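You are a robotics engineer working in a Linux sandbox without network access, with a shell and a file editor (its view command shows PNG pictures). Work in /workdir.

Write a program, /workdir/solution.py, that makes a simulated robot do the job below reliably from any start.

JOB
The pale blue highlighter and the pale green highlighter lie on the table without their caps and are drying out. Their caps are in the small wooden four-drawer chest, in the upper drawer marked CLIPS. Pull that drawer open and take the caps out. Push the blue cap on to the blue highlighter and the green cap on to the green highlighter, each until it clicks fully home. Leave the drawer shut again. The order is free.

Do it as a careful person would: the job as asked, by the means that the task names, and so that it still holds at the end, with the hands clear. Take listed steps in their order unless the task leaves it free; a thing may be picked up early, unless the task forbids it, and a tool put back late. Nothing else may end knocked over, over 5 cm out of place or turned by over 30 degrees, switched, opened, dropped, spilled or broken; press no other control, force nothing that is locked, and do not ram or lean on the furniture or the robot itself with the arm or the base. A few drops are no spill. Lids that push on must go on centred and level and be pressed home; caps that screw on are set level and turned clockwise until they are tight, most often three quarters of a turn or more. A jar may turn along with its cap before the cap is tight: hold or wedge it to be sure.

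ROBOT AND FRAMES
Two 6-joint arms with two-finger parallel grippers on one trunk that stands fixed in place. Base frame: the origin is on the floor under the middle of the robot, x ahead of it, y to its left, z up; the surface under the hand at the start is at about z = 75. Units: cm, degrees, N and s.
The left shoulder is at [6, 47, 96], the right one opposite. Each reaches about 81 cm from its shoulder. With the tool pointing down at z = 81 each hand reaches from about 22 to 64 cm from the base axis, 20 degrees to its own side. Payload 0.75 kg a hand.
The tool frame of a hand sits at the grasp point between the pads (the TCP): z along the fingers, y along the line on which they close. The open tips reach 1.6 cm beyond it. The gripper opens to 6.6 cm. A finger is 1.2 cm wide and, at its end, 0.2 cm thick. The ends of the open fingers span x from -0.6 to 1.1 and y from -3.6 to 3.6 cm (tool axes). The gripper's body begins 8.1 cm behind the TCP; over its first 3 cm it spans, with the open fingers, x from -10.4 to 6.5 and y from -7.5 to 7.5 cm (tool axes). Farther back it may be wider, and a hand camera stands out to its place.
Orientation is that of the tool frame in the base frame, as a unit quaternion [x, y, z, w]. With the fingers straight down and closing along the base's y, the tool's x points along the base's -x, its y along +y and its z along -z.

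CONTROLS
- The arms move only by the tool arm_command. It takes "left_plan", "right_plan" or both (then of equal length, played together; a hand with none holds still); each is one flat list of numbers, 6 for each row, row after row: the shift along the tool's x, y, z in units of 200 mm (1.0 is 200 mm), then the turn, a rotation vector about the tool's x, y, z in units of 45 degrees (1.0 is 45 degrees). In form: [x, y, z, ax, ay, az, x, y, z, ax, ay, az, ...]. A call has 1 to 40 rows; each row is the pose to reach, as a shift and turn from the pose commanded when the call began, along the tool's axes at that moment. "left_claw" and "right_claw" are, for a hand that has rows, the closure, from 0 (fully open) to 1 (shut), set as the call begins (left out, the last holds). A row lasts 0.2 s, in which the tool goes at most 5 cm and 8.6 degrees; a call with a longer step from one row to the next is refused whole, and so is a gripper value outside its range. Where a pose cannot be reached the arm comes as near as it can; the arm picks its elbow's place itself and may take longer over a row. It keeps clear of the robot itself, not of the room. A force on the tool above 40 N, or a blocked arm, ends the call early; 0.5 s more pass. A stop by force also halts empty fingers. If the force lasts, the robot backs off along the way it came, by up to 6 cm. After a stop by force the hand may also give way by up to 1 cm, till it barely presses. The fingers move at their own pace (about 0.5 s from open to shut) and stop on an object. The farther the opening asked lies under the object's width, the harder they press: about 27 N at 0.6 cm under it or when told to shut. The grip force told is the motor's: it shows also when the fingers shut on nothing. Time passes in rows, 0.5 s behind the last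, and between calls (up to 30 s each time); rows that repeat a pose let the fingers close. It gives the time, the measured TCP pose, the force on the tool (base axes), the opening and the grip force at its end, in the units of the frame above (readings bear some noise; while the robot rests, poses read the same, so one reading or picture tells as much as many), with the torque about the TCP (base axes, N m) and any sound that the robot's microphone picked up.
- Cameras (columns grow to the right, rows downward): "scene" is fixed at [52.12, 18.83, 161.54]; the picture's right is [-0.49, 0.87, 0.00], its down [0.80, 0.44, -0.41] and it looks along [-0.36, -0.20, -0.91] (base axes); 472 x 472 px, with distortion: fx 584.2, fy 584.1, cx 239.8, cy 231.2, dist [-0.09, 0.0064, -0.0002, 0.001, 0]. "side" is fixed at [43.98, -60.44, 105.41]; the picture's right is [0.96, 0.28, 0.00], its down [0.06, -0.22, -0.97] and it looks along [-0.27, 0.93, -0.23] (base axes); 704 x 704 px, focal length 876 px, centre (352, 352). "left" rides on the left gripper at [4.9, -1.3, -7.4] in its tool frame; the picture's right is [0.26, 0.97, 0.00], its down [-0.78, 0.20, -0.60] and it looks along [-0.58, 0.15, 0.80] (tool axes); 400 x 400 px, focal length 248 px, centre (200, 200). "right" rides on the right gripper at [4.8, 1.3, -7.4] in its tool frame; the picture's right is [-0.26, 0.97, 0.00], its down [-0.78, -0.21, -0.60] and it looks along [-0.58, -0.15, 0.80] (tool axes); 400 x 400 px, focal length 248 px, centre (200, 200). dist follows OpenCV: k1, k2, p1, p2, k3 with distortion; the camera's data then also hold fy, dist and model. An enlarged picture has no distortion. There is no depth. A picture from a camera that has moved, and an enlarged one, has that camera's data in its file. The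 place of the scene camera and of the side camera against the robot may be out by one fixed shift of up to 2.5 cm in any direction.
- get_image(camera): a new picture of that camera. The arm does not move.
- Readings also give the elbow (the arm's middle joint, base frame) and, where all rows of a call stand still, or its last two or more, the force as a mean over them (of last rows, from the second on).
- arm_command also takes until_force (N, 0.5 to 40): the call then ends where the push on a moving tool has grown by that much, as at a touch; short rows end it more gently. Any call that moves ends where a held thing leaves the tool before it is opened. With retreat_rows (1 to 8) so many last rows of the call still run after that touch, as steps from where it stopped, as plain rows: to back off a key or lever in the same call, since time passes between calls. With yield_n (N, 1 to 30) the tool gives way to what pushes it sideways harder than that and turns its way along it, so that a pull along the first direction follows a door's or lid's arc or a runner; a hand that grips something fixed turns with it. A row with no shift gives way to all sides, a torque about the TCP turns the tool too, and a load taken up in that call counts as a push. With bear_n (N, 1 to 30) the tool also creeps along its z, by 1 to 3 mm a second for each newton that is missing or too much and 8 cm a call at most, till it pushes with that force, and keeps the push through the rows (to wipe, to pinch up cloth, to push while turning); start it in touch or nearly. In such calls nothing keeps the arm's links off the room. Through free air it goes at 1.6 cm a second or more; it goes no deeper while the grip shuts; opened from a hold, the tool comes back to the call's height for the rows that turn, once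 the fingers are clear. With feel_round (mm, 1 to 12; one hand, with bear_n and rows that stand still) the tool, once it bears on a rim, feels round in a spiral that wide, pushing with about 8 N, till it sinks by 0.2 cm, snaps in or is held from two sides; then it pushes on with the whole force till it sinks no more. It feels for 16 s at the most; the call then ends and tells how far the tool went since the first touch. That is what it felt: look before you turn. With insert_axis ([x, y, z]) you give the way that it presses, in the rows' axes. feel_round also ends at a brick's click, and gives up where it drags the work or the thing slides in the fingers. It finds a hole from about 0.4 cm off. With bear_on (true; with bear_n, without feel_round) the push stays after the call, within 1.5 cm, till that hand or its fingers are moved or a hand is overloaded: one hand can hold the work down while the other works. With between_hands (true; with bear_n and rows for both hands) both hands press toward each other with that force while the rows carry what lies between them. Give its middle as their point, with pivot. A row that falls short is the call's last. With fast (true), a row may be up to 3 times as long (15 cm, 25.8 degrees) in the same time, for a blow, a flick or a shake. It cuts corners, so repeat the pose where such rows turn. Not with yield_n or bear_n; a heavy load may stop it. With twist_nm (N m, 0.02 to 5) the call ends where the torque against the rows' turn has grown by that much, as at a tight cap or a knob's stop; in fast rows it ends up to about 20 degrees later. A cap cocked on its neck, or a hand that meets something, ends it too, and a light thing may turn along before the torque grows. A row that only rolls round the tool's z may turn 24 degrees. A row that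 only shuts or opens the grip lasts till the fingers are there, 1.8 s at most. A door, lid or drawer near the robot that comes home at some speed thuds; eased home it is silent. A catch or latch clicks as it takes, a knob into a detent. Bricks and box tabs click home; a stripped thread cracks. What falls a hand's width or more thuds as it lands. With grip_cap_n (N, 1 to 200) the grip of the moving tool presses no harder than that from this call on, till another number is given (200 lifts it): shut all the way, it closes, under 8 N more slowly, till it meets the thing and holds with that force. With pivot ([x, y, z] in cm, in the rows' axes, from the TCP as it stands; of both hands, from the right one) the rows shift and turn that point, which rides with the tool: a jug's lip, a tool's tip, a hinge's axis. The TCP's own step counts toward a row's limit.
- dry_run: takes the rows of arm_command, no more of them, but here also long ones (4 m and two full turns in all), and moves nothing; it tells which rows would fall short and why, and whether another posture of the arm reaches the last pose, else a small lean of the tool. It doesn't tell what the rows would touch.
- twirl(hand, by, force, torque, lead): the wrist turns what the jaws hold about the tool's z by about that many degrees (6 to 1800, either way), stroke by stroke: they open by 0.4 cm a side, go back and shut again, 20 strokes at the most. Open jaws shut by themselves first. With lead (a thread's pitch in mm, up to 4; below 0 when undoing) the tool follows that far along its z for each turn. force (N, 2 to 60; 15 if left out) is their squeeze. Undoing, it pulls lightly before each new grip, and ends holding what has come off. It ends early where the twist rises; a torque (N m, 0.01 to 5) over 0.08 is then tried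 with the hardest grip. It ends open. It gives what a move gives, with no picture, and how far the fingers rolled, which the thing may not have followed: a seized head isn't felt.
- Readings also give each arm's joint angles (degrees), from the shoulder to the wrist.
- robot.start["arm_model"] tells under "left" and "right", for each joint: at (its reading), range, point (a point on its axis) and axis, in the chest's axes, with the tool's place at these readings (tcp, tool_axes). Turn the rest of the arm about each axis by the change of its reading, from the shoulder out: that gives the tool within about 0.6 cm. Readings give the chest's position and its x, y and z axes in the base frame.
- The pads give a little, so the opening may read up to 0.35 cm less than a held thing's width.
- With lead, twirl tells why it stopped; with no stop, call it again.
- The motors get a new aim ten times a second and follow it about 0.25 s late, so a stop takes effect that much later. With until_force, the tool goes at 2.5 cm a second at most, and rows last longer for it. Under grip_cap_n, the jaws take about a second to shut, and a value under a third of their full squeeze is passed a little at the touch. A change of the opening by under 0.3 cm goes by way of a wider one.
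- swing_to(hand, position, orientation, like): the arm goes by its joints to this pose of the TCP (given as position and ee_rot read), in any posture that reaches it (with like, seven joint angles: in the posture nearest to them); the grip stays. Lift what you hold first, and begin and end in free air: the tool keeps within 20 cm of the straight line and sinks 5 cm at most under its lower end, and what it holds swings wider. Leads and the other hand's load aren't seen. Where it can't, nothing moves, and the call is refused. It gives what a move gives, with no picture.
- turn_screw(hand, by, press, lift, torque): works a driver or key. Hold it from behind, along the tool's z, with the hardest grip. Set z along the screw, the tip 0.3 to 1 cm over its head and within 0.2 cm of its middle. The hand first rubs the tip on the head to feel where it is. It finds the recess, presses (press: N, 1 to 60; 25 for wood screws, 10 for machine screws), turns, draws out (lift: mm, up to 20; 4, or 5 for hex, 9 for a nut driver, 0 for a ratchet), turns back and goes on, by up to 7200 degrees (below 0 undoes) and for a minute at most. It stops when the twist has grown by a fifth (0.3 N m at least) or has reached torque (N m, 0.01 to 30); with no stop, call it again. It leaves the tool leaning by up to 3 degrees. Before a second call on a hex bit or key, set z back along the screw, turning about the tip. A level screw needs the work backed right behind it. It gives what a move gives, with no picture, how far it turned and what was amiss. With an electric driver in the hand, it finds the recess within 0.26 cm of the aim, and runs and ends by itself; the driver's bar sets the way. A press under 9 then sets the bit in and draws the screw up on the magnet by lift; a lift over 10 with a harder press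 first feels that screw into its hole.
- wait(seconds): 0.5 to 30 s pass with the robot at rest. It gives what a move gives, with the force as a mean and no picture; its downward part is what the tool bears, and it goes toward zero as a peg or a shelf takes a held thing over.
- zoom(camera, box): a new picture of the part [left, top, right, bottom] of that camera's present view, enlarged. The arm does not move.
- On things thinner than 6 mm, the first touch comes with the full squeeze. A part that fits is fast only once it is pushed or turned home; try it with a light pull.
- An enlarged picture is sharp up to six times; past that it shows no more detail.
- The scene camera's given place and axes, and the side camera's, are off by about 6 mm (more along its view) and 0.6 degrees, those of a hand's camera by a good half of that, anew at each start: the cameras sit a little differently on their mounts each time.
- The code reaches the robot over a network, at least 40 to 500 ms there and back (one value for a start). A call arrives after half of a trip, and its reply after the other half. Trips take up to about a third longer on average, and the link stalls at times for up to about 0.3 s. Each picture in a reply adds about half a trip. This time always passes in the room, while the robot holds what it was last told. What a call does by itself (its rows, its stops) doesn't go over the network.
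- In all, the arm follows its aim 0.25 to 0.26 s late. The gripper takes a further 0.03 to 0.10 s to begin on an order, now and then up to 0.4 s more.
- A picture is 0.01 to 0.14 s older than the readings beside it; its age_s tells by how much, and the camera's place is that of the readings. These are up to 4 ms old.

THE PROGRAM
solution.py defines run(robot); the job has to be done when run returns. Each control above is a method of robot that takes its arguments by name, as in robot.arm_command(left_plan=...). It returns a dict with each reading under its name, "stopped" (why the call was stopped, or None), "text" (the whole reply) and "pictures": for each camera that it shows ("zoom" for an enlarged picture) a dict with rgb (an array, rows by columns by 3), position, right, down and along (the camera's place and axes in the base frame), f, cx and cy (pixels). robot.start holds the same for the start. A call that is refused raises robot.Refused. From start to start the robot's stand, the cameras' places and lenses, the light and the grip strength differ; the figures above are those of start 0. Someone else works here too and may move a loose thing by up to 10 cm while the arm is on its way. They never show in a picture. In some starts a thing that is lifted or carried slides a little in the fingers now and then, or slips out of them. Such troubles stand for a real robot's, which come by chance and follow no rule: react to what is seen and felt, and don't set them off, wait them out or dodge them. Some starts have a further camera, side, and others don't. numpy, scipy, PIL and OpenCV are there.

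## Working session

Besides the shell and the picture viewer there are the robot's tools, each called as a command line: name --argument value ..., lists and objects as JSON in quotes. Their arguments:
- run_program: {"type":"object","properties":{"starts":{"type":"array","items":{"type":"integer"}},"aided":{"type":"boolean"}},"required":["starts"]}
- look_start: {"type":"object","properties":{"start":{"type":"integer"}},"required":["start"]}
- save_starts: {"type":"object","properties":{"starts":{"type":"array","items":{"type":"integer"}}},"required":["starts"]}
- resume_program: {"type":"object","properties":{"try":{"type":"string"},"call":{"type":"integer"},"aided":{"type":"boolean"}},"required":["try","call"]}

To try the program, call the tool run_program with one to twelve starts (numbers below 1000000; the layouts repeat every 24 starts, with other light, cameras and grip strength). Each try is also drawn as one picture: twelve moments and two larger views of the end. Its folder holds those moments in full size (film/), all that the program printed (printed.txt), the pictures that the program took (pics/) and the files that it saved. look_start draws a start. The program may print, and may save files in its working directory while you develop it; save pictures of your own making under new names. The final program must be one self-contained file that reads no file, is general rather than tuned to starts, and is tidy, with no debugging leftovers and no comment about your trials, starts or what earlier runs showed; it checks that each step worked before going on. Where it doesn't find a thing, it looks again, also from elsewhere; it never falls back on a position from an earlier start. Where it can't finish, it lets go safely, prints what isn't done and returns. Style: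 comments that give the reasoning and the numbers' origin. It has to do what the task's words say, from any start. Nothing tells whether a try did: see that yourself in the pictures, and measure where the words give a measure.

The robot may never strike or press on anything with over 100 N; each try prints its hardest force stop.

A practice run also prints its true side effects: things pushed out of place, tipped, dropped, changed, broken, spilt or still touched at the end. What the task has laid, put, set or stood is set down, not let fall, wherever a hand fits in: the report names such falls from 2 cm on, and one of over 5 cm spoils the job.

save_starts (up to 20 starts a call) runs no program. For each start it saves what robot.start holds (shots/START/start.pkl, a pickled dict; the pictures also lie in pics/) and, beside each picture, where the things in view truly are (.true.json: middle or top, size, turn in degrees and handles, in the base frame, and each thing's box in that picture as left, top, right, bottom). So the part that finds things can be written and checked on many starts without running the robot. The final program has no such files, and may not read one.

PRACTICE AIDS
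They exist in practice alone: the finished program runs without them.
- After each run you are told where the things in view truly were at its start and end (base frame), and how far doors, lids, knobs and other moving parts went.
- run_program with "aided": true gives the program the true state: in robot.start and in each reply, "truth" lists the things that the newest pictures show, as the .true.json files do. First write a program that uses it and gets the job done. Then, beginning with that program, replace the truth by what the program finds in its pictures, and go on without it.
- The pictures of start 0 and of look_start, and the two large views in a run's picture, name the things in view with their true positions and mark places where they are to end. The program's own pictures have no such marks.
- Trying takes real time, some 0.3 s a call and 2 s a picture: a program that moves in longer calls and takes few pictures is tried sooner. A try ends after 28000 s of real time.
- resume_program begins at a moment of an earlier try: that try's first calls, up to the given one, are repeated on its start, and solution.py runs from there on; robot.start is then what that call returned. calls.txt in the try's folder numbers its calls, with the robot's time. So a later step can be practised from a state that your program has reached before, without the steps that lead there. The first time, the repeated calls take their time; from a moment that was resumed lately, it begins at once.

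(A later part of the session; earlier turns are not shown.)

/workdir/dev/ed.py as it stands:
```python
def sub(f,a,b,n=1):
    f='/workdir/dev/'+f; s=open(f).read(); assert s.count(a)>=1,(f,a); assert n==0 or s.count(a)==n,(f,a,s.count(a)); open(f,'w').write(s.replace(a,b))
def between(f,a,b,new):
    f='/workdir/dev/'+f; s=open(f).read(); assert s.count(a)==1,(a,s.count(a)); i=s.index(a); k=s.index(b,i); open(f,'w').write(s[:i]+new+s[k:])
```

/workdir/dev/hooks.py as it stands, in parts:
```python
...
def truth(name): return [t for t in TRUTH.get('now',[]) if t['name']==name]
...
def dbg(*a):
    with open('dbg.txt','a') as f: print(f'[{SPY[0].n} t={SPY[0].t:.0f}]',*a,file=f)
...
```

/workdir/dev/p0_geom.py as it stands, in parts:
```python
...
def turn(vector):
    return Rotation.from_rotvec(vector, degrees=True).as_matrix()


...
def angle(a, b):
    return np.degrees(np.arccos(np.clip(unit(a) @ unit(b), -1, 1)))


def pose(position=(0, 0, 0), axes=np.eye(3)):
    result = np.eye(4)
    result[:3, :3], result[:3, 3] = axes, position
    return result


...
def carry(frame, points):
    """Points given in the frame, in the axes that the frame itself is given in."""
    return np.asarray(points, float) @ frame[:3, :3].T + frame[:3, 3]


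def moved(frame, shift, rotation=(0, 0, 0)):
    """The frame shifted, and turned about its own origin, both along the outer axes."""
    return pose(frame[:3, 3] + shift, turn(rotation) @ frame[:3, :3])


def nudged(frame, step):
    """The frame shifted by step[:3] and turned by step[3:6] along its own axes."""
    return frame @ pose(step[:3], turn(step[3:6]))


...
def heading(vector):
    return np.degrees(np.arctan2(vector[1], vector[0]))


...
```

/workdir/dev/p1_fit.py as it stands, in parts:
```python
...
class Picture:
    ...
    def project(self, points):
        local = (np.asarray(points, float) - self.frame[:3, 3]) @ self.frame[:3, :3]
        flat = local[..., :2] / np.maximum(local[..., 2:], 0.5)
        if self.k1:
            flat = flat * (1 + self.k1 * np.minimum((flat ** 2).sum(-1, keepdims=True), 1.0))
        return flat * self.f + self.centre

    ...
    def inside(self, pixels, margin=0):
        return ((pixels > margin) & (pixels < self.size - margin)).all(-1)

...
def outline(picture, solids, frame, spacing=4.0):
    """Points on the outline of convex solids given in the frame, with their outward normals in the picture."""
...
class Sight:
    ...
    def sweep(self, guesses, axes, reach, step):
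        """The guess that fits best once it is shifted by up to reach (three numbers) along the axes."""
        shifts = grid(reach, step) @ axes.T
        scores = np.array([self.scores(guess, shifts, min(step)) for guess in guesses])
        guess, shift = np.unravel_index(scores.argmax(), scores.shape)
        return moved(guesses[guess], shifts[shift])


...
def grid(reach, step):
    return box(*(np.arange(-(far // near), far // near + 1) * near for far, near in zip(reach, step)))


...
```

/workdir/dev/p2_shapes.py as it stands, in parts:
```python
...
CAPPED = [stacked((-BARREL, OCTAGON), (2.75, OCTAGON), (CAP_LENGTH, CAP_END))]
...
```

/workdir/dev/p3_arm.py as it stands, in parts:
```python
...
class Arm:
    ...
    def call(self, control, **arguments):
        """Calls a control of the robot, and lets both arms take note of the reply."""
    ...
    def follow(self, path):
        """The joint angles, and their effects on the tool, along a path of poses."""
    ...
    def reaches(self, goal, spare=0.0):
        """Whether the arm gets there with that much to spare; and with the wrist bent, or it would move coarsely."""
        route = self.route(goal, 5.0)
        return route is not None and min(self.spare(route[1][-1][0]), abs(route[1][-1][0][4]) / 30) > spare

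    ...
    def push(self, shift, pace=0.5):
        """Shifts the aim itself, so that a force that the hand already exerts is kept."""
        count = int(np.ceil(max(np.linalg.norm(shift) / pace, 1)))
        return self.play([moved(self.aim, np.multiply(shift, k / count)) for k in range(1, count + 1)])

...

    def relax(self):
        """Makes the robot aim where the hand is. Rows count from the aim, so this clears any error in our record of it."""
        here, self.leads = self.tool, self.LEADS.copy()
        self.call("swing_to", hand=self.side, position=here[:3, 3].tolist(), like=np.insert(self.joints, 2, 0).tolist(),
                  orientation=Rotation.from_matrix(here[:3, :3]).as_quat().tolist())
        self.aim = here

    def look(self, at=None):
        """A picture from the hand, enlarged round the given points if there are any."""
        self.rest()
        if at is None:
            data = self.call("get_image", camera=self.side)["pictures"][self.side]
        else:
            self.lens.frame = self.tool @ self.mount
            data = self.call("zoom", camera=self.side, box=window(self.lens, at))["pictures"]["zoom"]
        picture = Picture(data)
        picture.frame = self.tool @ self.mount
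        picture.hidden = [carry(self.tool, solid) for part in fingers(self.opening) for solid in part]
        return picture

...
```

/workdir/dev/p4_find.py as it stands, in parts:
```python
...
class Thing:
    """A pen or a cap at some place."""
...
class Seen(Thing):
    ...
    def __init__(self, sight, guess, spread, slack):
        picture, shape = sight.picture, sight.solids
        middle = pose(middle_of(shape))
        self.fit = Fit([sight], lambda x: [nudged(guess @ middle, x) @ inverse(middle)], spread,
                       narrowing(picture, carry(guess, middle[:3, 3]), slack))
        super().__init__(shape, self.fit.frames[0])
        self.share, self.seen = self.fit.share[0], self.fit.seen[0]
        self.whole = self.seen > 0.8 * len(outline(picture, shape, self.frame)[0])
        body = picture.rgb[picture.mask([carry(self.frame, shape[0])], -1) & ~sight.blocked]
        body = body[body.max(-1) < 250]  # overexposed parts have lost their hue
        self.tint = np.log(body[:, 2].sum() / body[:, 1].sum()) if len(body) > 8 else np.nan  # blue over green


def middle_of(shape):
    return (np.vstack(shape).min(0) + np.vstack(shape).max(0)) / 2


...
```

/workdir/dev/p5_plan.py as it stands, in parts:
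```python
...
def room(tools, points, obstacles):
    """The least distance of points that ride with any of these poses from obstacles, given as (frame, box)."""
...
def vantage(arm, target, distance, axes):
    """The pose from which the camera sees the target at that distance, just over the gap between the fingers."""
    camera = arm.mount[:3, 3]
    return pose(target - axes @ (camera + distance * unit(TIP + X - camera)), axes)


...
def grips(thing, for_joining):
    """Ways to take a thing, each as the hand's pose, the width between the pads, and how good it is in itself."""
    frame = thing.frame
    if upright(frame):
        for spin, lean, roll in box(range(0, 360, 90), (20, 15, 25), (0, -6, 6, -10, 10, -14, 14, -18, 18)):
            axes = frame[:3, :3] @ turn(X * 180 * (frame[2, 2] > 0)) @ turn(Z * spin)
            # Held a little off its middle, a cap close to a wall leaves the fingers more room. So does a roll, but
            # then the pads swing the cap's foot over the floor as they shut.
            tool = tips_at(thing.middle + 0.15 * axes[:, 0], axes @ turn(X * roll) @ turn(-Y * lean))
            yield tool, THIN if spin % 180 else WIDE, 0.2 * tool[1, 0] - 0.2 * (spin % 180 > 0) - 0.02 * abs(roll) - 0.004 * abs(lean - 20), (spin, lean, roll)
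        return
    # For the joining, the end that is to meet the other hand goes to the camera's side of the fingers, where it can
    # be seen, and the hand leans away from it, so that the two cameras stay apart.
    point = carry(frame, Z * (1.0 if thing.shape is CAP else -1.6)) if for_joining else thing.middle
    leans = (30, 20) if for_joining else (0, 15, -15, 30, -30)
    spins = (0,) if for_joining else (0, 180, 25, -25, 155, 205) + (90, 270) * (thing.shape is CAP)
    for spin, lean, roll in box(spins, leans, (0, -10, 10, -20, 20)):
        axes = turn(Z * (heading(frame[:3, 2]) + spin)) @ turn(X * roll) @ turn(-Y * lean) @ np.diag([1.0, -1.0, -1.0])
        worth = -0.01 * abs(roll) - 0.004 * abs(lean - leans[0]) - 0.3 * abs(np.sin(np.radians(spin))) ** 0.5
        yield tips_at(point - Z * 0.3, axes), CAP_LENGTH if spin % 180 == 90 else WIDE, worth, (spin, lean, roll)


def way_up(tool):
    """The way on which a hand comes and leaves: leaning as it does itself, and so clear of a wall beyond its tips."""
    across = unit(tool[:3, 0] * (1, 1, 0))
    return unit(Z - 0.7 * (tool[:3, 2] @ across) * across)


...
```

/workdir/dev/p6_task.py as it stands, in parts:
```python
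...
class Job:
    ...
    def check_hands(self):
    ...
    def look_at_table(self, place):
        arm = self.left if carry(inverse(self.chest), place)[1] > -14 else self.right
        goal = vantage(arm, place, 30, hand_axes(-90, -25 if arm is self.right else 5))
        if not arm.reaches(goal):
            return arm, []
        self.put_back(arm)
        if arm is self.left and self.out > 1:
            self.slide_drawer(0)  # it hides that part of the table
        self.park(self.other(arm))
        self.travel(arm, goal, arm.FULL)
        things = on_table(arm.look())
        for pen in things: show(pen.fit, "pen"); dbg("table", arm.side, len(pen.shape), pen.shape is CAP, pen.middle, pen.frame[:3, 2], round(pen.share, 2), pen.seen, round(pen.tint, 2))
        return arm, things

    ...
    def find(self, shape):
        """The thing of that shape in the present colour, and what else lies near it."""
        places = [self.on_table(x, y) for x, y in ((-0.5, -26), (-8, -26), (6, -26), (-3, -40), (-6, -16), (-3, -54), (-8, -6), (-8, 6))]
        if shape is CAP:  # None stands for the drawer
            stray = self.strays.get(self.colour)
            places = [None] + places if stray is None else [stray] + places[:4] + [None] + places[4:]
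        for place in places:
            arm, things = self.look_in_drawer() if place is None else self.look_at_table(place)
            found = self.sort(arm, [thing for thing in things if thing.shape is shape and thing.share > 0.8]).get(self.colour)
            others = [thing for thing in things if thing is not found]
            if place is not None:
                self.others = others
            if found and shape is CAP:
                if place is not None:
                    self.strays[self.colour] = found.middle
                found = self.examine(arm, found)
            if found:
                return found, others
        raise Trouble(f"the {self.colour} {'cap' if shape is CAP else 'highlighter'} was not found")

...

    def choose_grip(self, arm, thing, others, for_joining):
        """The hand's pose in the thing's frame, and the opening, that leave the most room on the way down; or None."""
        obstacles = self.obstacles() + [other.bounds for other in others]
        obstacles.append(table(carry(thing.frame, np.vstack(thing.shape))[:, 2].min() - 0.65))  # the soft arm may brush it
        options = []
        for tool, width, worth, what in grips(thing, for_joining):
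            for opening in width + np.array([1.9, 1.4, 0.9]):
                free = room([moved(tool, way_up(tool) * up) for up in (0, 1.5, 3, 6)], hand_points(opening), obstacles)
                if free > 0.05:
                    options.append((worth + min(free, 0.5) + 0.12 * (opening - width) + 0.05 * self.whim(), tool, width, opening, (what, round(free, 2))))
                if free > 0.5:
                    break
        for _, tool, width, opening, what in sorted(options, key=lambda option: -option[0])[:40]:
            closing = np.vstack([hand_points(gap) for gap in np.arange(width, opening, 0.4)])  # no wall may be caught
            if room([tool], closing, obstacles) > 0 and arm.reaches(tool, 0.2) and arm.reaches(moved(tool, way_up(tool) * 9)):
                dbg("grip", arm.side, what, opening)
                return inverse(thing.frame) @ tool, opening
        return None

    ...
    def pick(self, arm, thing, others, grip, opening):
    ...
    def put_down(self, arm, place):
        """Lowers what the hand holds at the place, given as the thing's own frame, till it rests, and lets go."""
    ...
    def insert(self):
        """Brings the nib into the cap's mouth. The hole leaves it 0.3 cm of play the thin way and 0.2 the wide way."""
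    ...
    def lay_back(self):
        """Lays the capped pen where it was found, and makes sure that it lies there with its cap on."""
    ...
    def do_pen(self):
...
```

```bash
cd /workdir/dev && sed -n 371,725p p6_task.py; cat mk.sh hooks.py inj.py
```

```text
            raise
        self.held[arm] = thing.shape, squared(inverse(arm.tool) @ thing.frame)

    def pick(self, arm, thing, others, grip, opening):
        self.put_back(arm)
        if not thing.high or arm is self.right:
            self.park(self.other(arm))
        way = way_up(thing.frame @ grip)
        self.travel(arm, moved(thing.frame @ grip, way * 9), max(opening, 4.5))
        self.close_on(arm, thing, [carry(other.frame, other.shape[0]) for other in others], grip, opening, way, 2 if thing.high else 4)
        self.origins[arm] = self.holding(arm)
        if thing.shape is PEN:
            self.homes.setdefault(self.colour, self.origins[arm])
        arm.move(moved(arm.tool, way * 7 if thing.high else Z * 3), 1.0)
        self.check_hands()

    def put_down(self, arm, place):
        """Lowers what the hand holds at the place, given as the thing's own frame, till it rests, and lets go."""
        self.park(self.other(arm))
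        self.travel(arm, moved(place @ inverse(self.held[arm][1]), Z * 3.5))
        self.see_held(arm)
        arm.move(moved(place @ inverse(self.held[arm][1]), Z * 2), 0.8)
        top = arm.tool[2, 3]
        for depth in np.arange(0.6, 5, 0.6):  # the arm gives 1 cm to 5 N, so the touch shows as a lag, and is light
            arm.push(-Z * 0.6, 0.3)
            self.check_hands()
            if top - arm.tool[2, 3] < depth - 0.5:
                break
        dbg("put", depth, difference(self.holding(arm), place))
        arm.push(Z * 0.5)
        if self.held.pop(arm)[0] is CAP:
            self.strays[self.colour] = place[:3, 3]
        arm.grip(arm.opening + 1.5)
        arm.move(moved(arm.tool, Z * 9))

    def put_back(self, arm):
        """Frees the hand: a pen goes where it lay, a cap to a free place on the table."""
        if arm in self.held:
            shape, frame = self.held[arm]
            thing = Thing(shape, self.origins[arm])
            self.put_down(arm, (next(self.free_places(arm, thing, inverse(frame)), thing) if shape is CAP else thing).frame)

    def see_held(self, arm):
        """Finds how the thing sits in the fingers now: it may have slid or pivoted between the pads."""
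        shape, frame = self.held[arm]
        picture = arm.look(carry(self.holding(arm), box((-2, 2), (-1.5, 1.5), (-4, CAP_LENGTH + 1))))
        self.check_hands()
        sight = CloseSight(picture, shape)
        guesses = [arm.tool @ pose(TIP, turn(Y * pitch)) @ pose(-TIP) @ frame for pitch in range(-18, 19, 3)]
        guesses = [self.holding(arm), sight.sweep(guesses, arm.tool[:3, :3], (1.3, 0.07, 1.3), (0.06, 0.06, 0.06))]
        same, slid = (Fit([sight], lambda x, guess=guess: [nudged(guess, x)], [0.3, 0.1, 0.3, 2, 5, 2], (6, 4, 3, 3)) for guess in guesses)
        fit = slid if slid.share[0] > same.share[0] + 0.03 else same
        show(fit, "held"); dbg("held", arm.side, difference(inverse(arm.tool) @ fit.frames[0], frame), same.share, slid.share, fit.seen)
        if fit.share[0] > 0.6:
            self.held[arm] = shape, inverse(arm.tool) @ fit.frames[0]

    # ------------------------------------------------------------ bringing the hands together

    def plan_meeting(self, cap):
        """The frame for what the right hand holds, and the turn about it of a cap that sits so in the left hand.

        Both cameras are to look down on the joint, so that it shows lit and against the bare table; and it is to be
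        as low, and as far from the table's edge, as room and reach allow.
        """
        pen = self.held[self.right][1]
        obstacles, points = self.obstacles() + [table(TABLE)], hand_points(WIDE)
        spins = [180 - heading(carry(inverse(frame), arm.mount[:3, 3] * (1, 0, 1))) for arm, frame in ((self.right, pen), (self.left, cap))]
        half_turns = round((spins[1] - spins[0]) / 180)  # the cap fits both ways round
        spin, twist = (sum(spins) - 180 * half_turns) / 2, turn(Z * 180 * half_turns)
        options = []
        for x, y, height in box((-1, -4, -7, -10), (-22, -25, -28, -31), (11, 13, 15, 17, 20, 23)):
            place = self.on_table(x, y, height)
            for yaw, rise, _ in box((-20, -10, 0, 10), (15, 25, 35), (0,)):
                frame = pose(place, turn(Z * (90 + yaw)) @ turn(Y * (90 - rise)) @ turn(Z * spin))
                tools = [frame @ inverse(pen)] + [frame @ pose(Z * gap, twist) @ inverse(cap) for gap in (2, 6)]
                views = [place - carry(tool, arm.mount[:3, 3]) for arm, tool in zip((self.right, self.left), tools)]
                behind = [place + view * height / max(-view[2], 1) for view in views]
                apart = min(4, room([pose()], behind, [other.bounds for other in self.others]))
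                options.append((height - apart + 0.6 * abs(x + 2) + 0.05 * (abs(yaw) + abs(rise - 20)) + 2 * self.whim(), frame, tools, (x, y, height, yaw, rise, apart)))
        for _, frame, (right, *lefts), what in sorted(options, key=lambda option: option[0]):
            if (room(lefts + [right], points, obstacles) > 2.5 and room(lefts, points, hand_boxes(right)) > 0
                    and self.right.reaches(right, 0.5) and self.left.reaches(lefts[0], 1) and self.left.reaches(lefts[1], 0.5)):
                dbg("meet", np.array(what))
                return frame, twist
        raise Trouble("the hands cannot be brought together")

    def meet(self, cap, opening=None):
        """Brings the left hand, in which a cap sits or is to sit so, to 7 cm before what the right hand holds."""
        left, right = self.team
        self.see_held(right)
        frame, self.twist = self.plan_meeting(cap)
        if room([left.tool], hand_points(left.opening), hand_boxes(frame @ inverse(self.held[right][1]))) < 3:
            self.park(left)
        self.travel(right, frame @ inverse(self.held[right][1]))
        self.travel(left, moved(self.holding(right) @ pose(Z * 7, self.twist), Z * 4) @ inverse(cap), opening)
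        for arm in self.team:
            if arm in self.held:
                self.see_held(arm)
        self.greet()

    def fingers_of(self, arm, bridge):
        return [carry(bridge @ arm.tool, solid) for part in fingers(arm.opening) for solid in part]

    def greet(self):
        """Finds what the right hand holds in the left camera, and so the bridge: what turns the right arm's readings
        into the left's. It is seen nearly end on, so the fingers round it help to tell how far off it is."""
        left, right = self.team
        shape, frame = self.held[right][0], self.holding(right)
        picture = left.look(carry(frame, box((-4, 4), (-4, 4), (-6, NOSE + 2))))
        if left in self.held:
            picture = picture.without([carry(self.holding(left), CAP[0])])
        ends, roots = ([carry(inverse(self.held[right][1]), solid) for solid in part] for part in fingers(right.opening))
        sight = CloseSight(picture, shape + ends)
        shifts, axes = grid((4, 4, 3), (0.2, 0.2, 1.5)), toward(picture, frame[:3, 3])

        def refined(shift):
            guess = moved(frame, axes @ shift)
            view = toward(picture, guess[:3, 3])
            guess = moved(guess, view[:, 2] * ((frame - guess)[:3, 3] @ view[:, 2]))
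            leant = [nudged(guess, np.r_[0, 0, 0, lean]) for lean in grid((6, 6, 4), (3, 3, 4))]
            guess = sight.sweep(leant, view, (0.45, 0.45, 4), (0.09, 0.09, 0.5))
            near = CloseSight(picture.without([carry(guess, root) for root in roots]), shape + ends)
            return Fit([near], lambda x: [nudged(guess, x)], [0.5, 0.5, 0.5, 3, 3, 3], (6, 4, 3, 3))

        fit = best_of(map(refined, rivals(shifts, sight.scores(frame, shifts @ axes.T, 0.2), 3)), 0.75)
        show(fit, "greet"); dbg("greet", difference(fit.frames[0], frame), fit.share, fit.seen)
        if fit.share[0] < 0.5:
            raise Trouble("the left camera does not find what the right hand holds")
        self.bridge = fit.frames[0] @ inverse(frame)

    def take_cap(self, gap):
        """The left hand takes a cap, as if it stood, that the right hand holds or that hangs on its pen at that gap."""
        cap = Thing(CAP, self.bridge @ self.holding(self.right) @ pose(Z * gap, self.twist))
        self.close_on(self.left, cap, self.fingers_of(self.right, self.bridge), END_GRIP, 3.4, cap.frame[:3, 2], 1.5)
        return cap.frame[:3, 2]

    def hand_over(self):
        """Passes a cap that lay on its side from the right hand to the left."""
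        left, right = self.team
        self.meet(inverse(END_GRIP), 3.4)
        axis = self.take_cap(0)
        self.origins[left] = pose(self.origins[right][:3, 3])
        del self.held[right]
        right.grip(3.0)
        left.move(moved(left.tool, axis * 6), 1.0)
        self.check_hands()

    # ------------------------------------------------------------ putting the cap on

    def see_joint(self, slack, again=True):
        """Fits pen and cap in both cameras at once; returns the cap's frame in the pen's."""
        left, right = self.team
        left.rest()
        self.check_hands()
        pen, cap, bridge = self.holding(right), self.holding(left), self.bridge
        sights = []
        for arm, other, pen_here, cap_here, across in ((right, left, pen, inverse(bridge) @ cap, inverse(bridge)), (left, right, bridge @ pen, cap, bridge)):
            picture = arm.look(np.vstack([carry(pen_here, box((-1.5, 1.5), (-1.5, 1.5), (-4,))), carry(cap_here, box((-1, 1), (-1, 1), (CAP_LENGTH + 0.5,)))]))
            picture = picture.without(self.fingers_of(other, across))
            sights += [CloseSight(picture.without([carry(cap_here, CAP[0])]), PEN),
                       CloseSight(picture.without([carry(pen_here, solid) for solid in PEN[2:]]), CAP)]
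        step = max(slack / 14, 0.04)
        shifts = grid([slack] * 3, [step] * 3)
        scores = sights[1].scores(inverse(bridge) @ cap, -shifts @ bridge[:3, :3], step) + sights[2].scores(bridge @ pen, shifts, step)
        bridge = pose(shifts[scores.argmax()]) @ bridge

        def parts(x):
            return nudged(pen, x[:6]), nudged(cap, x[6:12]), bridge @ nudged(pen, x[12:]) @ inverse(pen)

        def place(x):
            new_pen, new_cap, new_bridge = parts(x)
            return [new_pen, inverse(new_bridge) @ new_cap, new_bridge @ new_pen, new_cap]

        fit = Fit(sights, place, [0.1, 0.05, 0.1, 1, 1, 1] * 2 + [0.3] * 3 + [min(4 * slack ** 1.5, 3)] * 3, (7, 5, 4, 3, 3))
        if fit.share[[0, 3]].min() < 0.62 and again:  # one of them has slid in its fingers
            show(fit, "joint"); dbg("TROUBLE slid?", fit.share)
            for arm in self.team:
                self.see_held(arm)
            return self.see_joint(max(slack, 1.0), False)
        if fit.share.min() < 0.4:
            show(fit, "joint"); dbg("TROUBLE lost", fit.share)
            raise Trouble("the cameras have lost sight of pen or cap")
        pen, cap, self.bridge = parts(fit.x)
        self.held = {right: (PEN, inverse(right.tool) @ pen), left: (CAP, inverse(left.tool) @ cap)}
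        joint = inverse(self.bridge @ pen) @ cap
        show(fit, "joint"); dbg("joint", difference(joint, pose(axes=self.twist)), fit.share, fit.seen, "s", shifts[scores.argmax()], fit.x[15:], true_joint())
        return joint

    def cap_at(self, gap, shift=(0, 0, 0)):
        """The left hand's pose for the cap to be in line with the pen, that far from its shoulder."""
        return moved(self.bridge @ self.holding(self.right) @ pose(Z * gap, self.twist), shift) @ inverse(self.held[self.left][1])

    def insert(self):
        """Brings the nib into the cap's mouth. The hole leaves it 0.3 cm of play the thin way and 0.2 the wide way."""
        # The right camera sees the cap only from near by; while the bridge is rough, it is safer under the nib.
        axis = (self.bridge @ self.holding(self.right))[:3, 2]
        self.left.move(self.cap_at(3.9, 1.3 * unit(axis * axis[2] - Z)), 1.0)
        self.see_joint(1.7)
        gap, slack = 3.3, 0.7
        for _ in range(16):
            for step in (NOSE + 0.1, NOSE - 0.2, gap) if gap < NOSE else (gap,):
                self.left.move(self.cap_at(step), 0.4)
                self.check_hands()
            x, y, z = self.see_joint(slack)[:3, 3]
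            if z < NOSE - 0.4 and abs(x) < 0.4 and abs(y) < 0.4:
                return
            slack = 0.5
            if gap < NOSE:  # the nib has met the rim
                gap = NOSE + 0.7
            else:
                gap = NOSE - 0.7 if z < NOSE + 0.7 and abs(x) < 0.17 and abs(y) < 0.13 else NOSE + 0.4
        raise Trouble("the nib does not go into the cap")

    def press_home(self):
        """Both arms lean toward each other, so that the joint stays where it is, harder and harder till it snaps."""
        left, right = self.team
        left.heard = ""
        for gap in (0.7, 0.1):
            left.move(self.cap_at(gap), 0.3)
            self.see_joint(0.5)
        cap, pen, aims = self.holding(left), self.holding(right), (left.aim, right.aim)
        strains = left.strain(-cap[:3, 2], cap[:3, 3]), right.strain(pen[:3, 2], pen[:3, 3])

        def bear(start, end):
            plans = [[moved(aim, *np.split(strain * force, 2)) for force in np.linspace(start, end, 7)[1:]] for aim, strain in zip(aims, strains)]
            stopped = left.play(plans[0], None, plans[1])["stopped"]
            left.rest()
            self.check_hands()
            if stopped:
                raise Trouble("the push was stopped")

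        force = 0
        while not self.clicked():
            if force == 30:  # the robot itself stops at 40 N, and its reading of force is 10 N out
                bear(force, 0)
                raise Trouble("the cap does not click home")
            force += 6
            bear(force - 6, force)
        dbg("force", force)
        bear(force, force + 3)
        self.see_joint(0.3)
        bear(force + 3, force / 2)  # the cap comes off at a light pull, so some push stays till the fingers are open

    def clicked(self):
        heard = self.left.heard
        return max(heard.rfind("snap"), heard.rfind("click")) > heard.rfind("pop")

    def join(self):
        left, right = self.team
        self.see_held(left)
        self.meet(self.held[left][1])
        axis, cap, pen = (self.bridge @ self.holding(right))[:3, 2], self.held[left][1], self.held[right][1]
        try:
            self.insert()
            self.press_home()
        except Trouble:
            engaged = carry(inverse(self.bridge @ right.tool @ pen), carry(left.tool @ cap, Z * 0))[2] < NOSE
            left.move(moved(left.tool, axis * 7), 1.0, None if left in self.held else 3.4)
            if engaged and right in self.held and left not in self.held:
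                self.take_cap(0.8)
                left.move(moved(left.tool, axis * 7), 1.0)
            raise
        del self.held[left]
        left.grip(3.0)
        left.move(left.tool @ pose(-Z * 7))
        if not self.clicked():
            raise Trouble("the cap has come off again")
        self.held[right] = CAPPED, self.held[right][1]
        self.capped.add(self.colour)

    # ------------------------------------------------------------ the whole job

    def prepare(self):
        self.calibrate(self.right, [pose((x, y, 101), hand_axes(0, lean)) for x, y, lean in ((38, -20, 12), (42, -28, 30), (34, -12, 45))])
        self.calibrate(self.left, [pose((x, y, 105), hand_axes(0, lean)) for x, y, lean in ((24, 16, 28), (30, 24, 40), (26, 6, 15))])

    def lay_back(self):
        """Lays the capped pen where it was found, and makes sure that it lies there with its cap on."""
        right, home = self.right, self.homes[self.colour]
        for _ in range(2):
            if right in self.held:
                origin = self.origins[right]  # it is to rest on the same facet as there
                self.put_down(right, pose(home[:3, 3], turn(Z * (heading(home[:3, 2]) - heading(origin[:3, 2]))) @ origin[:3, :3]))
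            try:
                pen, others = self.find(CAPPED)
            except Trouble:
                self.capped.remove(self.colour)
                self.strays[self.colour] = home[:3, 3]
                raise
            dbg("laid", pen.middle - carry(home, middle_of(CAPPED)))
            if np.linalg.norm((pen.frame - home)[:2, 3]) < 3.5 and angle(pen.frame[:3, 2], home[:3, 2]) < 20:
                return
            grip = self.choose_grip(right, pen, others, False)
            if not grip:
                return
            self.pick(right, pen, others, *grip)
        raise Trouble("the pen does not stay where it is laid")

    def do_pen(self):
        left, right = self.team
        self.check_hands()
        while self.colour not in self.capped:
            if right in self.held and self.held[right][0] is CAP:
                self.hand_over()
            elif right not in self.held and (left in self.held or self.colour not in self.strays):
                self.fetch(PEN)  # first, as a rule: it can wait low over the table, where a fall does no harm
            elif left not in self.held:
                self.fetch(CAP)
            else:
                self.join()
        self.lay_back()

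    def free_hands(self):
        for arm in self.team:
            self.put_back(arm)

    def shut_drawer(self):
        if self.out > 0.3 or not self.views:
            self.slide_drawer(0)

    def persist(self, tries, step):
        """Whether the step worked out within so many tries. Each try begins from how things are then."""
        for self.setbacks in range(tries):
            try:
                if self.setbacks:
                    for arm in self.team:
                        arm.relax()
                step()
                return True
            except Trouble as trouble:
                dbg("TROUBLE", trouble, [t["centre"] + [t["yaw"], t["tilt"]] for t in truth("highlighter") + truth("highlighter cap")])
                print(f"Setback: {trouble}.")
        return False

    def do(self):
        """Does the job, and returns what is left undone."""
        if self.persist(3, self.prepare) and self.persist(4, self.open_drawer):
            for self.colour in COLOURS:
                if not self.persist(10, self.do_pen) and not self.persist(3, self.free_hands):
                    break
        undone = [f"the {colour} highlighter is not capped" for colour in COLOURS if colour not in self.capped]
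        if self.held:
            undone.append("no place was found to set down what is held")
        if self.out > 0.3 and not self.persist(4, self.shut_drawer):
            undone.append("the drawer is not shut")
        return undone


def run(robot):
    undone = Job(robot).do()
    print("Not done: " + "; ".join(undone) + "." if undone else "Both caps are on and the drawer is shut.")
#!/bin/bash
cd /workdir/dev; cat p0_geom.py p1_fit.py p2_shapes.py p3_arm.py p4_find.py p5_plan.py p6_task.py hooks.py inj.py > ../solution.py; for l in "$@"; do echo "$l" >> ../solution.py; done; python3 -m py_compile ../solution.py && wc -l ../solution.py

# ======== development hooks
import pickle, sys, time, os
np.set_printoptions(precision=2, suppress=True, linewidth=220)
LOG=[]; TRUTH={}; STATE={}; JOB=[]; SHAPES=[id(PEN),id(CAP),id(CAPPED)]
_job_init=Job.__init__
def _spy_job(self,robot): _job_init(self,robot); JOB[:]=[self]
Job.__init__=_spy_job
class Spy:
    def __init__(s,r): s._r=r; s.start=r.start; s.Refused=r.Refused; s.t=0; s.n=0; s._keep(r.start)
    def _keep(s,r):
        if r.get('truth'): TRUTH['now']=r['truth']
        if 'time' in r: s.t=r['time']
    def __getattr__(s,k):
        f=getattr(s._r,k)
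        def g(**a):
            s.n+=1
            if JOB and k in('zoom','get_image'):
                j=JOB[0]; STATE[s.n]=dict(mounts=[a.mount for a in j.team],held={a.side:(SHAPES.index(id(v[0])),v[1]) for a,v in j.held.items()},bridge=j.bridge,twist=j.twist,chest=j.chest,out=j.out)
            r=f(**a); s._keep(r)
            LOG.append((k,a,{x:y for x,y in r.items()}))
            if r.get('stopped'): dbg('   STOP',r['stopped'])
            for key in r:
                if 'sound' in key or 'hear' in key: dbg('   SOUND',key,r[key])
            return r
        return g
def truth(name): return [t for t in TRUTH.get('now',[]) if t['name']==name]
def true_joint():
    P=[t for t in truth('highlighter') if t['centre'][2]>78]; C=[t for t in truth('highlighter cap') if t['tilt']>20 and t['centre'][2]>78]
    if not P or not C: return ''
    def d(t): a,b=np.radians([t['yaw'],t['tilt']]); g=np.sign(np.sin(a)); return np.array([g*np.cos(a)*np.sin(b),g*np.sin(a)*np.sin(b),np.cos(b)])
    p,c=P[0],C[0]; z=d(p); z=z*np.sign(z[1]); w=d(c); w=w*np.sign(w[1]); y=unit(np.cross(Z,z)); x=np.cross(y,z)
    v=np.array(c['centre'])-1.8*w-np.array(p['centre'])-3.45*z
    return f"TRUE {np.array([v@x,v@y,v@z])} {p['yaw']:.0f}/{p['tilt']} {c['yaw']:.0f}/{c['tilt']}"
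NF=[0]
_fit_init=Fit.__init__
def _spy_fit(self,sights,place,spread,reaches,start=None):
    _fit_init(self,sights,place,spread,reaches,start)
    self._dbg=(sights,place(np.zeros(len(spread)) if start is None else np.array(start,float)))
Fit.__init__=_spy_fit
def show(fit,name):
    sights,f0=fit._dbg; pics={}
    for s,a,b in zip(sights,f0,fit.frames):
        p=s.picture
        if id(p.rgb) not in pics:
            im=np.ascontiguousarray((255*(p.rgb[...,::-1]/255.)**.75).astype(np.uint8))
            pics[id(p.rgb)]=im
        im=pics[id(p.rgb)]
        pts,nr,fd,cl=s.edges(b,3); px=p.project(carry(b,pts)); ok=cl&(abs(((px-fd)*nr).sum(1))<1.5)
        for q,o in zip(px,ok): cv2.circle(im,(int(q[0]*8-4),int(q[1]*8-4)),5,(0,200,0) if o else (0,0,255),-1,cv2.LINE_AA,3)
    os.makedirs('dbg',exist_ok=True)
    for im in pics.values():
        NF[0]+=1
        cv2.putText(im,f'{np.round(fit.share,2)} {fit.seen}',(3,im.shape[0]-6),0,.42,(0,255,255),1,cv2.LINE_AA)
        cv2.imwrite(f'dbg/{NF[0]:03d}_{name}.jpg',im,[1,90])
SPY=[None]
def dbg(*a):
    with open('dbg.txt','a') as f: print(f'[{SPY[0].n} t={SPY[0].t:.0f}]',*a,file=f)
_run=run
def run(robot):
    SPY[0]=Spy(robot)
    try: _run(SPY[0])
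    except Exception as e:
        import traceback; dbg(traceback.format_exc()); print('CRASH',repr(e))
    finally: pickle.dump((robot.start,LOG),open('log.pkl','wb')); pickle.dump(STATE,open('state.pkl','wb'))

# ======== practice only: lets the cap or the pen go at chosen moments, to exercise the recovery
def _inject(name, arm_side, when=1):
    old = getattr(Job, name); count = [0]
    def new(self, *a, **k):
        count[0] += 1
        arm = getattr(self, arm_side)
        if count[0] == when and arm in self.held:
            dbg("TROUBLE (practice drop)", name); arm.grip(3.0); arm.grip(0); arm.grip(0); self.check_hands()
        return old(self, *a, **k)
    setattr(Job, name, new)
```

```bash
cd /workdir/dev && cat ed.py t32.py rp.py s.sh d.sh tr.py; ls ../runs | tail -30
```

```text
def sub(f,a,b,n=1):
    f='/workdir/dev/'+f; s=open(f).read(); assert s.count(a)>=1,(f,a); assert n==0 or s.count(a)==n,(f,a,s.count(a)); open(f,'w').write(s.replace(a,b))
def between(f,a,b,new):
    f='/workdir/dev/'+f; s=open(f).read(); assert s.count(a)==1,(a,s.count(a)); i=s.index(a); k=s.index(b,i); open(f,'w').write(s[:i]+new+s[k:])
# replays examine and greet
from rp import *
import glob,re,time
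G=globals(); K=0
for d in sorted(sum([glob.glob('/workdir/runs/'+a) for a in sys.argv[2:]],[])):
    run_=d.split('/')[-1]; j,rb,log=setup(G,run_); txt=open(d+'/dbg.txt').read()
    for m in re.finditer(r'\[(\d+) t=\d+\] '+sys.argv[1]+' (.*)',txt):
        n=int(m.group(1)); print(run_,'OLD',' '.join(m.group(2).split())[-60:]); t=time.time()
        if sys.argv[1]=='examine':
            rb.seek(n-2); j.left.still=True; sh_=G['show']; G['show']=lambda *a:None
            f=best_of(chest_fits(j.left.look(),j.chest,-COLUMN,j.out,0.6),0.9); j.chest,j.out=f.frames[-1],f.out; G['show']=sh_
            caps=in_drawer(j.left.look(),j.drawer); j.examine(j.left,max(caps,key=lambda c:c.tint))
        else:
            rb.seek(n); j.left.still=True
            try: j.greet()
            except Trouble as e: print(e)
        shutil.copy(sorted(glob.glob('dbg/*'))[-1],f'/tmp/k/{K:02d}_{run_}.jpg'); K+=1; print('    ',round(time.time()-t,1),'s')
"""replays a hooks log: pictures are served in order, arm readings follow"""
from off import *
import os,shutil
def setup(G,run,*extra):
    parts(G,'p0_geom','p1_fit','p2_shapes','p3_arm','p4_find','p5_plan','p6_task',*extra); G.setdefault('run',None); parts(G,'hooks')
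    st,log=loadlog(run); os.makedirs('/tmp/rp',exist_ok=True); os.chdir('/tmp/rp'); shutil.rmtree('dbg',ignore_errors=True)
    class Rb:
        start=st; n=0
        def seek(s,n):
            for k,a,r in log[:n-1]:
                if 'left_position' in r:
                    for arm in j.team: arm.note(r)
            s.n=n-1
            f=f'/workdir/runs/{run}/state.pkl'
            if os.path.exists(f):
                S=pickle.load(open(f,'rb')); t=S[min(k for k in S if k>=n)]
                for a,m in zip(j.team,t['mounts']): a.mount=m
                j.held={a:([G['PEN'],G['CAP'],G['CAPPED']][t['held'][a.side][0]],t['held'][a.side][1]) for a in j.team if a.side in t['held']}
                j.bridge,j.twist,j.chest,j.out=t['bridge'],t['twist'],t['chest'],t['out']
        def _pic(s,camera,**kw):
            while not(log[s.n][0] in('zoom','get_image') and log[s.n][1]['camera']==camera): s.n+=1
            r=log[s.n][2]; s.n+=1
            if r.get('truth'): G['TRUTH']['now']=r['truth']
            d=list(r['pictures'].values())[0]; return {'pictures':{'zoom':d,camera:d}}
        zoom=get_image=_pic
        def wait(s,**k): return {}
    rb=Rb(); j=G['Job'](rb); G['dbg']=lambda *a: print(rb.n,' '.join(' '.join(map(str,a)).split()))
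    return j,rb,log
#!/bin/bash
# short account of each start of a run
for d in /workdir/runs/$1_*; do echo "== $(basename $d) $(tail -1 $d/calls.txt)"; grep -h "TROUBLE\|STOP\|SOUND\|Error\|laid" $d/dbg.txt | sed 's/  */ /g' | cut -c1-${2:-230}; done
#!/bin/bash
# usage: d.sh run [first line] [last line] [width]
sed -n "${2:-1},${3:-9999}p" /workdir/runs/$1/dbg.txt | sed 's/np.float64//g; s/np.float32//g; s/np.int64//g; s/  */ /g; s/\(TROUBLE[^[]*\)\[\[.*/\1/' | cut -c1-${4:-170}
import pickle,sys
st,log=pickle.load(open(f'/workdir/runs/{sys.argv[1]}/log.pkl','rb')); last={}
for i,(k,a,r) in enumerate(log):
    T=[(t['name'][-3:],tuple(t['centre']),t.get('yaw'),t.get('tilt')) for t in r.get('truth',[]) or [] if 'highl' in t['name'] and t['centre'][2]<float(sys.argv[2] if len(sys.argv)>2 else 78)]
    new=[t for t in T if t not in last.get('s',set())]
    if new: print(i+1,new); last.setdefault('s',set()).update(new)
018_start2
019_start0
019_start1
019_start2
020_start0
020_start1
020_start3
020_start4
021_start1
021_start4
022_start1
022_start10
022_start11
022_start5
022_start6
022_start7
022_start8
022_start9
023_start8
024_start1
024_start12
024_start5
024_start8
024_start9
025_start1
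025_start13
025_start14
025_start15
025_start16
025_start17
```

```bash
cd /workdir/dev && mkdir -p bak2 && cp p*.py bak2/ && python3 - <<'EOF'
from ed import *
# 1 lay_back
between('p6_task.py','    def lay_back(self):','    def do_pen(self):','''    def lay_back(self):
        """Lays the capped pen where it was found, and makes sure that it lies there with its cap on."""
        right, home = self.right, self.homes[self.colour]
        for _ in range(2):
            laid = right in self.held
            if laid:
                origin = self.origins[right]  # it is to rest on the same facet as there
                self.put_down(right, pose(home[:3, 3], turn(Z * (heading(home[:3, 2]) - heading(origin[:3, 2]))) @ origin[:3, :3]))
            try:
                pen, others = self.find(CAPPED)
            except Trouble:
                self.capped.remove(self.colour)
                self.strays[self.colour] = home[:3, 3]
                raise
            if pen.frame[:3, 2] @ home[:3, 2] < 0:  # capped, it looks the same both ways, and a fall does not swing it far
                pen = Thing(CAPPED, pose(pen.middle, turn(Z * 180)) @ pose(-pen.middle) @ pen.frame)
            dbg("laid", pen.middle - carry(home, middle_of(CAPPED)), angle(pen.frame[:3, 2], home[:3, 2]))
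            if laid or np.linalg.norm((pen.frame - home)[:2, 3]) < 2 and angle(pen.frame[:3, 2], home[:3, 2]) < 15:
                return
            grip = self.choose_grip(right, pen, others, False, home)
            if not grip:
                return
            self.pick(right, pen, others, *grip)

''')
sub('p6_task.py','def choose_grip(self, arm, thing, others, for_joining):','def choose_grip(self, arm, thing, others, for_joining, bound_for=None):')
sub('p6_task.py','''            if room([tool], closing, obstacles) > 0 and arm.reaches(tool, 0.2) and arm.reaches(moved(tool, way_up(tool) * 9)):
''','''            there = tool if bound_for is None else moved(tool, (bound_for - thing.frame)[:3, 3], Z * (heading(bound_for[:3, 2]) - heading(thing.frame[:3, 2])))
            if (room([tool], closing, obstacles) > 0 and arm.reaches(tool, 0.2) and arm.reaches(there, 0.2)
                    and arm.reaches(moved(tool, way_up(tool) * 9))):
''')
# 2 spins
sub('p5_plan.py','(0, 180, 25, -25, 155, 205) + (90, 270)','(0, 180) + (90, 270)')
sub('p5_plan.py',' - 0.3 * abs(np.sin(np.radians(spin))) ** 0.5',' - 0.3 * (spin % 180 > 0)')
# 3 table view
sub('p4_find.py','''        self.whole = self.seen > 0.8 * len(outline(picture, shape, self.frame)[0])
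''','''        rim = picture.project(carry(self.frame, outline(picture, shape, self.frame)[0]))
        self.whole = self.seen > 0.88 * len(rim) and picture.inside(rim, 5).all()  # else its ends cannot be told apart
''')
sub('p6_task.py','((-0.5, -26), (-8, -26), (6, -26), (-3, -40), (-6, -16), (-3, -54), (-8, -6), (-8, 6))]','((-0.5, -23), (-8, -17), (-8, -30), (6, -26), (-3, -40), (-3, -54), (-8, -6), (-8, 6))]')
sub('p6_task.py','goal = vantage(arm, place, 30, hand_axes','goal = vantage(arm, place, 33, hand_axes')
sub('p6_task.py','''            places = [None] + places if stray is None else [stray] + places[:4] + [None] + places[4:]
''','''            places = [None] + places if stray is None else [stray] + places[:4] + [None] + places[4:]
        elif shape is CAPPED:
            places.insert(0, carry(self.homes[self.colour], middle_of(CAPPED)))
''')
# 4 relax
between('p3_arm.py','    def relax(self):','    def look(self','''    def relax(self):
        """Sets the aim anew, to one that moves no joint. Rows count from the aim, so this clears any error in our record of it."""
        self.leads = self.LEADS.copy()
        aim = moved(self.tool, *np.split(self.follow([self.tool])[0][1] @ self.leads.mean(0), 2))
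        self.call("swing_to", hand=self.side, position=aim[:3, 3].tolist(), like=np.insert(self.joints, 2, 0).tolist(),
                  orientation=Rotation.from_matrix(aim[:3, :3]).as_quat().tolist())
        self.aim = aim

''')
# 5 put_down
sub('p6_task.py','''            arm.push(-Z * 0.6, 0.3)
            self.check_hands()
            if top - arm.tool[2, 3] < depth - 0.5:
                break
''','''            before = arm.tool[2, 3]
            arm.push(-Z * 0.6, 0.3)
            self.check_hands()
            if depth > 1.5 and top - arm.tool[2, 3] < depth - 0.5 and before - arm.tool[2, 3] < 0.35:
                break
''')
# 6 greet
sub('p6_task.py','''            leant = [nudged(guess, np.r_[0, 0, 0, lean]) for lean in grid((6, 6, 4), (3, 3, 4))]
            guess = sight.sweep(leant, view, (0.45, 0.45, 4), (0.09, 0.09, 0.5))
''','''            # Each arm's readings may be turned by 6 degrees from the truth.
            for lean, turn_step, reach, step in ((12, 4, (0.45, 0.45, 4), (0.15, 0.15, 1)), (2, 2, (0.16, 0.16, 1), (0.08, 0.08, 0.5))):
                leant = [nudged(guess, np.r_[0, 0, 0, way]) for way in grid((lean, lean, min(lean, 8)), [turn_step] * 3)]
                guess = sight.sweep(leant, view, reach, step)
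''')
EOF
rm -f /tmp/k/*; timeout 570 python3 t32.py greet '025_*' '024_*' 2>&1 | cut -c1-170
```

```text
024_start1 OLD [-0.65 -0.97 -3.25 3.51 5.03 1.79] [0.59] [380]
90 greet [-0.64 -0.6 -2.33 -3.01 7.07 3.15] [0.7] [478]
     10.5 s
024_start12 OLD [ 0.7 0.08 -0.38 2.74 -1.57 -0.22] [0.72] [348]
90 greet [ 0.67 0.22 -0.09 1.15 -1.86 0.26] [0.73] [363]
     8.2 s
024_start12 OLD [-0.14 0.06 -0.85 0.93 0.63 1.48] [0.75] [408]
199 greet [-0.17 0.31 -0.27 2.71 1.18 1.56] [0.75] [419]
     8.8 s
024_start5 OLD [ 0.99 -0.43 -2.33 2.44 -0.72 -6.65] [0.79] [397]
90 greet [ 1. -0.39 -2.24 2.83 -0.8 -6.7 ] [0.81] [417]
     3.0 s
024_start5 OLD [ 2.41 -0.86 -3.46 6.83 -0.26 -6.82] [0.52] [297]
199 greet [ 0.92 0. -2.24 3.15 -0.42 -6.91] [0.82] [318]
     5.1 s
024_start5 OLD [ 0.65 -0.3 -2.37 2.24 -0.33 -7.09] [0.8] [373]
215 greet [ 0.65 -0.35 -2.49 4.13 -0.64 -7.27] [0.77] [371]
     3.1 s
024_start8 OLD [-0.71 -1.17 -0.9 -1.88 0.48 3.66] [0.62] [446]
90 greet [-0.68 -0.86 -0.29 -6.95 -0.09 5.07] [0.75] [438]
     3.3 s
024_start8 OLD [-0.43 -1.18 -0.68 -5.38 0.36 4.17] [0.75] [432]
221 greet [-0.45 -1.65 -1.46 -2.76 0.94 3. ] [0.71] [424]
     10.6 s
024_start9 OLD [ 0.7 0.28 0.7 -1.72 4.65 2.47] [0.78] [426]
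91 greet [ 0.7 0.29 0.71 -2.11 4.66 2.44] [0.79] [426]
     3.1 s
024_start9 OLD [ 0.68 0.01 -0.05 2.08 3.51 1.95] [0.72] [372]
206 greet [ 0.71 0.36 0.71 -1.06 4.47 2.15] [0.82] [418]
     3.3 s
025_start1 OLD [-0.72 -0.69 -2.23 -3.9 6.68 2.76] [0.72] [389]
87 greet [-0.75 -0.74 -2.33 -4.31 6.9 3.08] [0.74] [393]
     8.5 s
025_start1 OLD [-0.59 -0.27 -0.92 2.35 6.6 1.77] [0.82] [331]
225 greet [-0.63 -0.42 -1.25 3.54 6.33 1.89] [0.76] [340]
     2.9 s
025_start13 OLD [-2.78 1. -0.55 0.14 0.2 6.09] [0.71] [397]
114 greet [-2.84 0.94 -0.84 -0.79 0.15 6.4 ] [0.69] [394]
     10.1 s
025_start13 OLD [-2.74 0.55 -1.48 -1.74 -0.7 6.31] [0.67] [295]
272 greet [-2.66 0.52 -1.31 5. 2.07 3.61] [0.63] [282]
     8.0 s
025_start14 OLD [-0.39 -0.22 0.71 0.58 4.5 2.68] [0.8] [368]
90 greet [-0.4 -0.28 0.59 0.64 4.53 2.73] [0.82] [356]
     5.5 s
025_start14 OLD [-0.83 -0.47 -0.06 -2.98 3.72 2.74] [0.81] [462]
201 greet [-0.81 -0.37 0.17 -4.79 3.71 2.99] [0.85] [480]
     3.3 s
025_start15 OLD [ 1.03 -0.6 -0.92 1.38 2.47 1.01] [0.65] [425]
88 greet [ 1.1 -0.76 -1.58 -0.26 9.27 -1.89] [0.7] [366]
     8.3 s
025_start15 OLD [ 1.42 -0.73 -1.66 -0.18 8.1 -2.22] [0.7] [363]
108 greet [ 1.41 -0.64 -1.5 -0.53 8.4 -2.26] [0.69] [360]
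     9.1 s
025_start15 OLD [ 1.24 -0.57 -1.14 -0.6 8.42 -1.34] [0.83] [383]
247 greet [ 1.23 -0.54 -1.1 2.48 3.25 -0.34] [0.66] [401]
     8.9 s
025_start16 OLD [ 0.44 0.2 -0.15 4.8 -1.46 -6.53] [0.65] [431]
93 greet [ 0.31 -0.34 -1.88 1.43 -6.25 -4.02] [0.8] [368]
     3.1 s
025_start16 OLD [ 0.44 -0.5 -2.41 2.64 -6.22 -3.69] [0.71] [377]
227 greet [ 0.45 -0.54 -2.49 3.65 -6.23 -4.04] [0.67] [365]
     9.5 s
025_start17 OLD [ 1.53 -0.4 -0.69 -1.34 3.5 1.03] [0.77] [380]
105 greet [ 1.51 -0.41 -0.7 -0.81 3.89 1.53] [0.78] [355]
     2.8 s
025_start17 OLD [ 1.8 -0.51 -0.67 -0.79 3.72 1.93] [0.73] [414]
205 greet [ 1.8 -0.48 -0.62 -0.85 3.64 1.76] [0.73] [430]
     9.0 s
```

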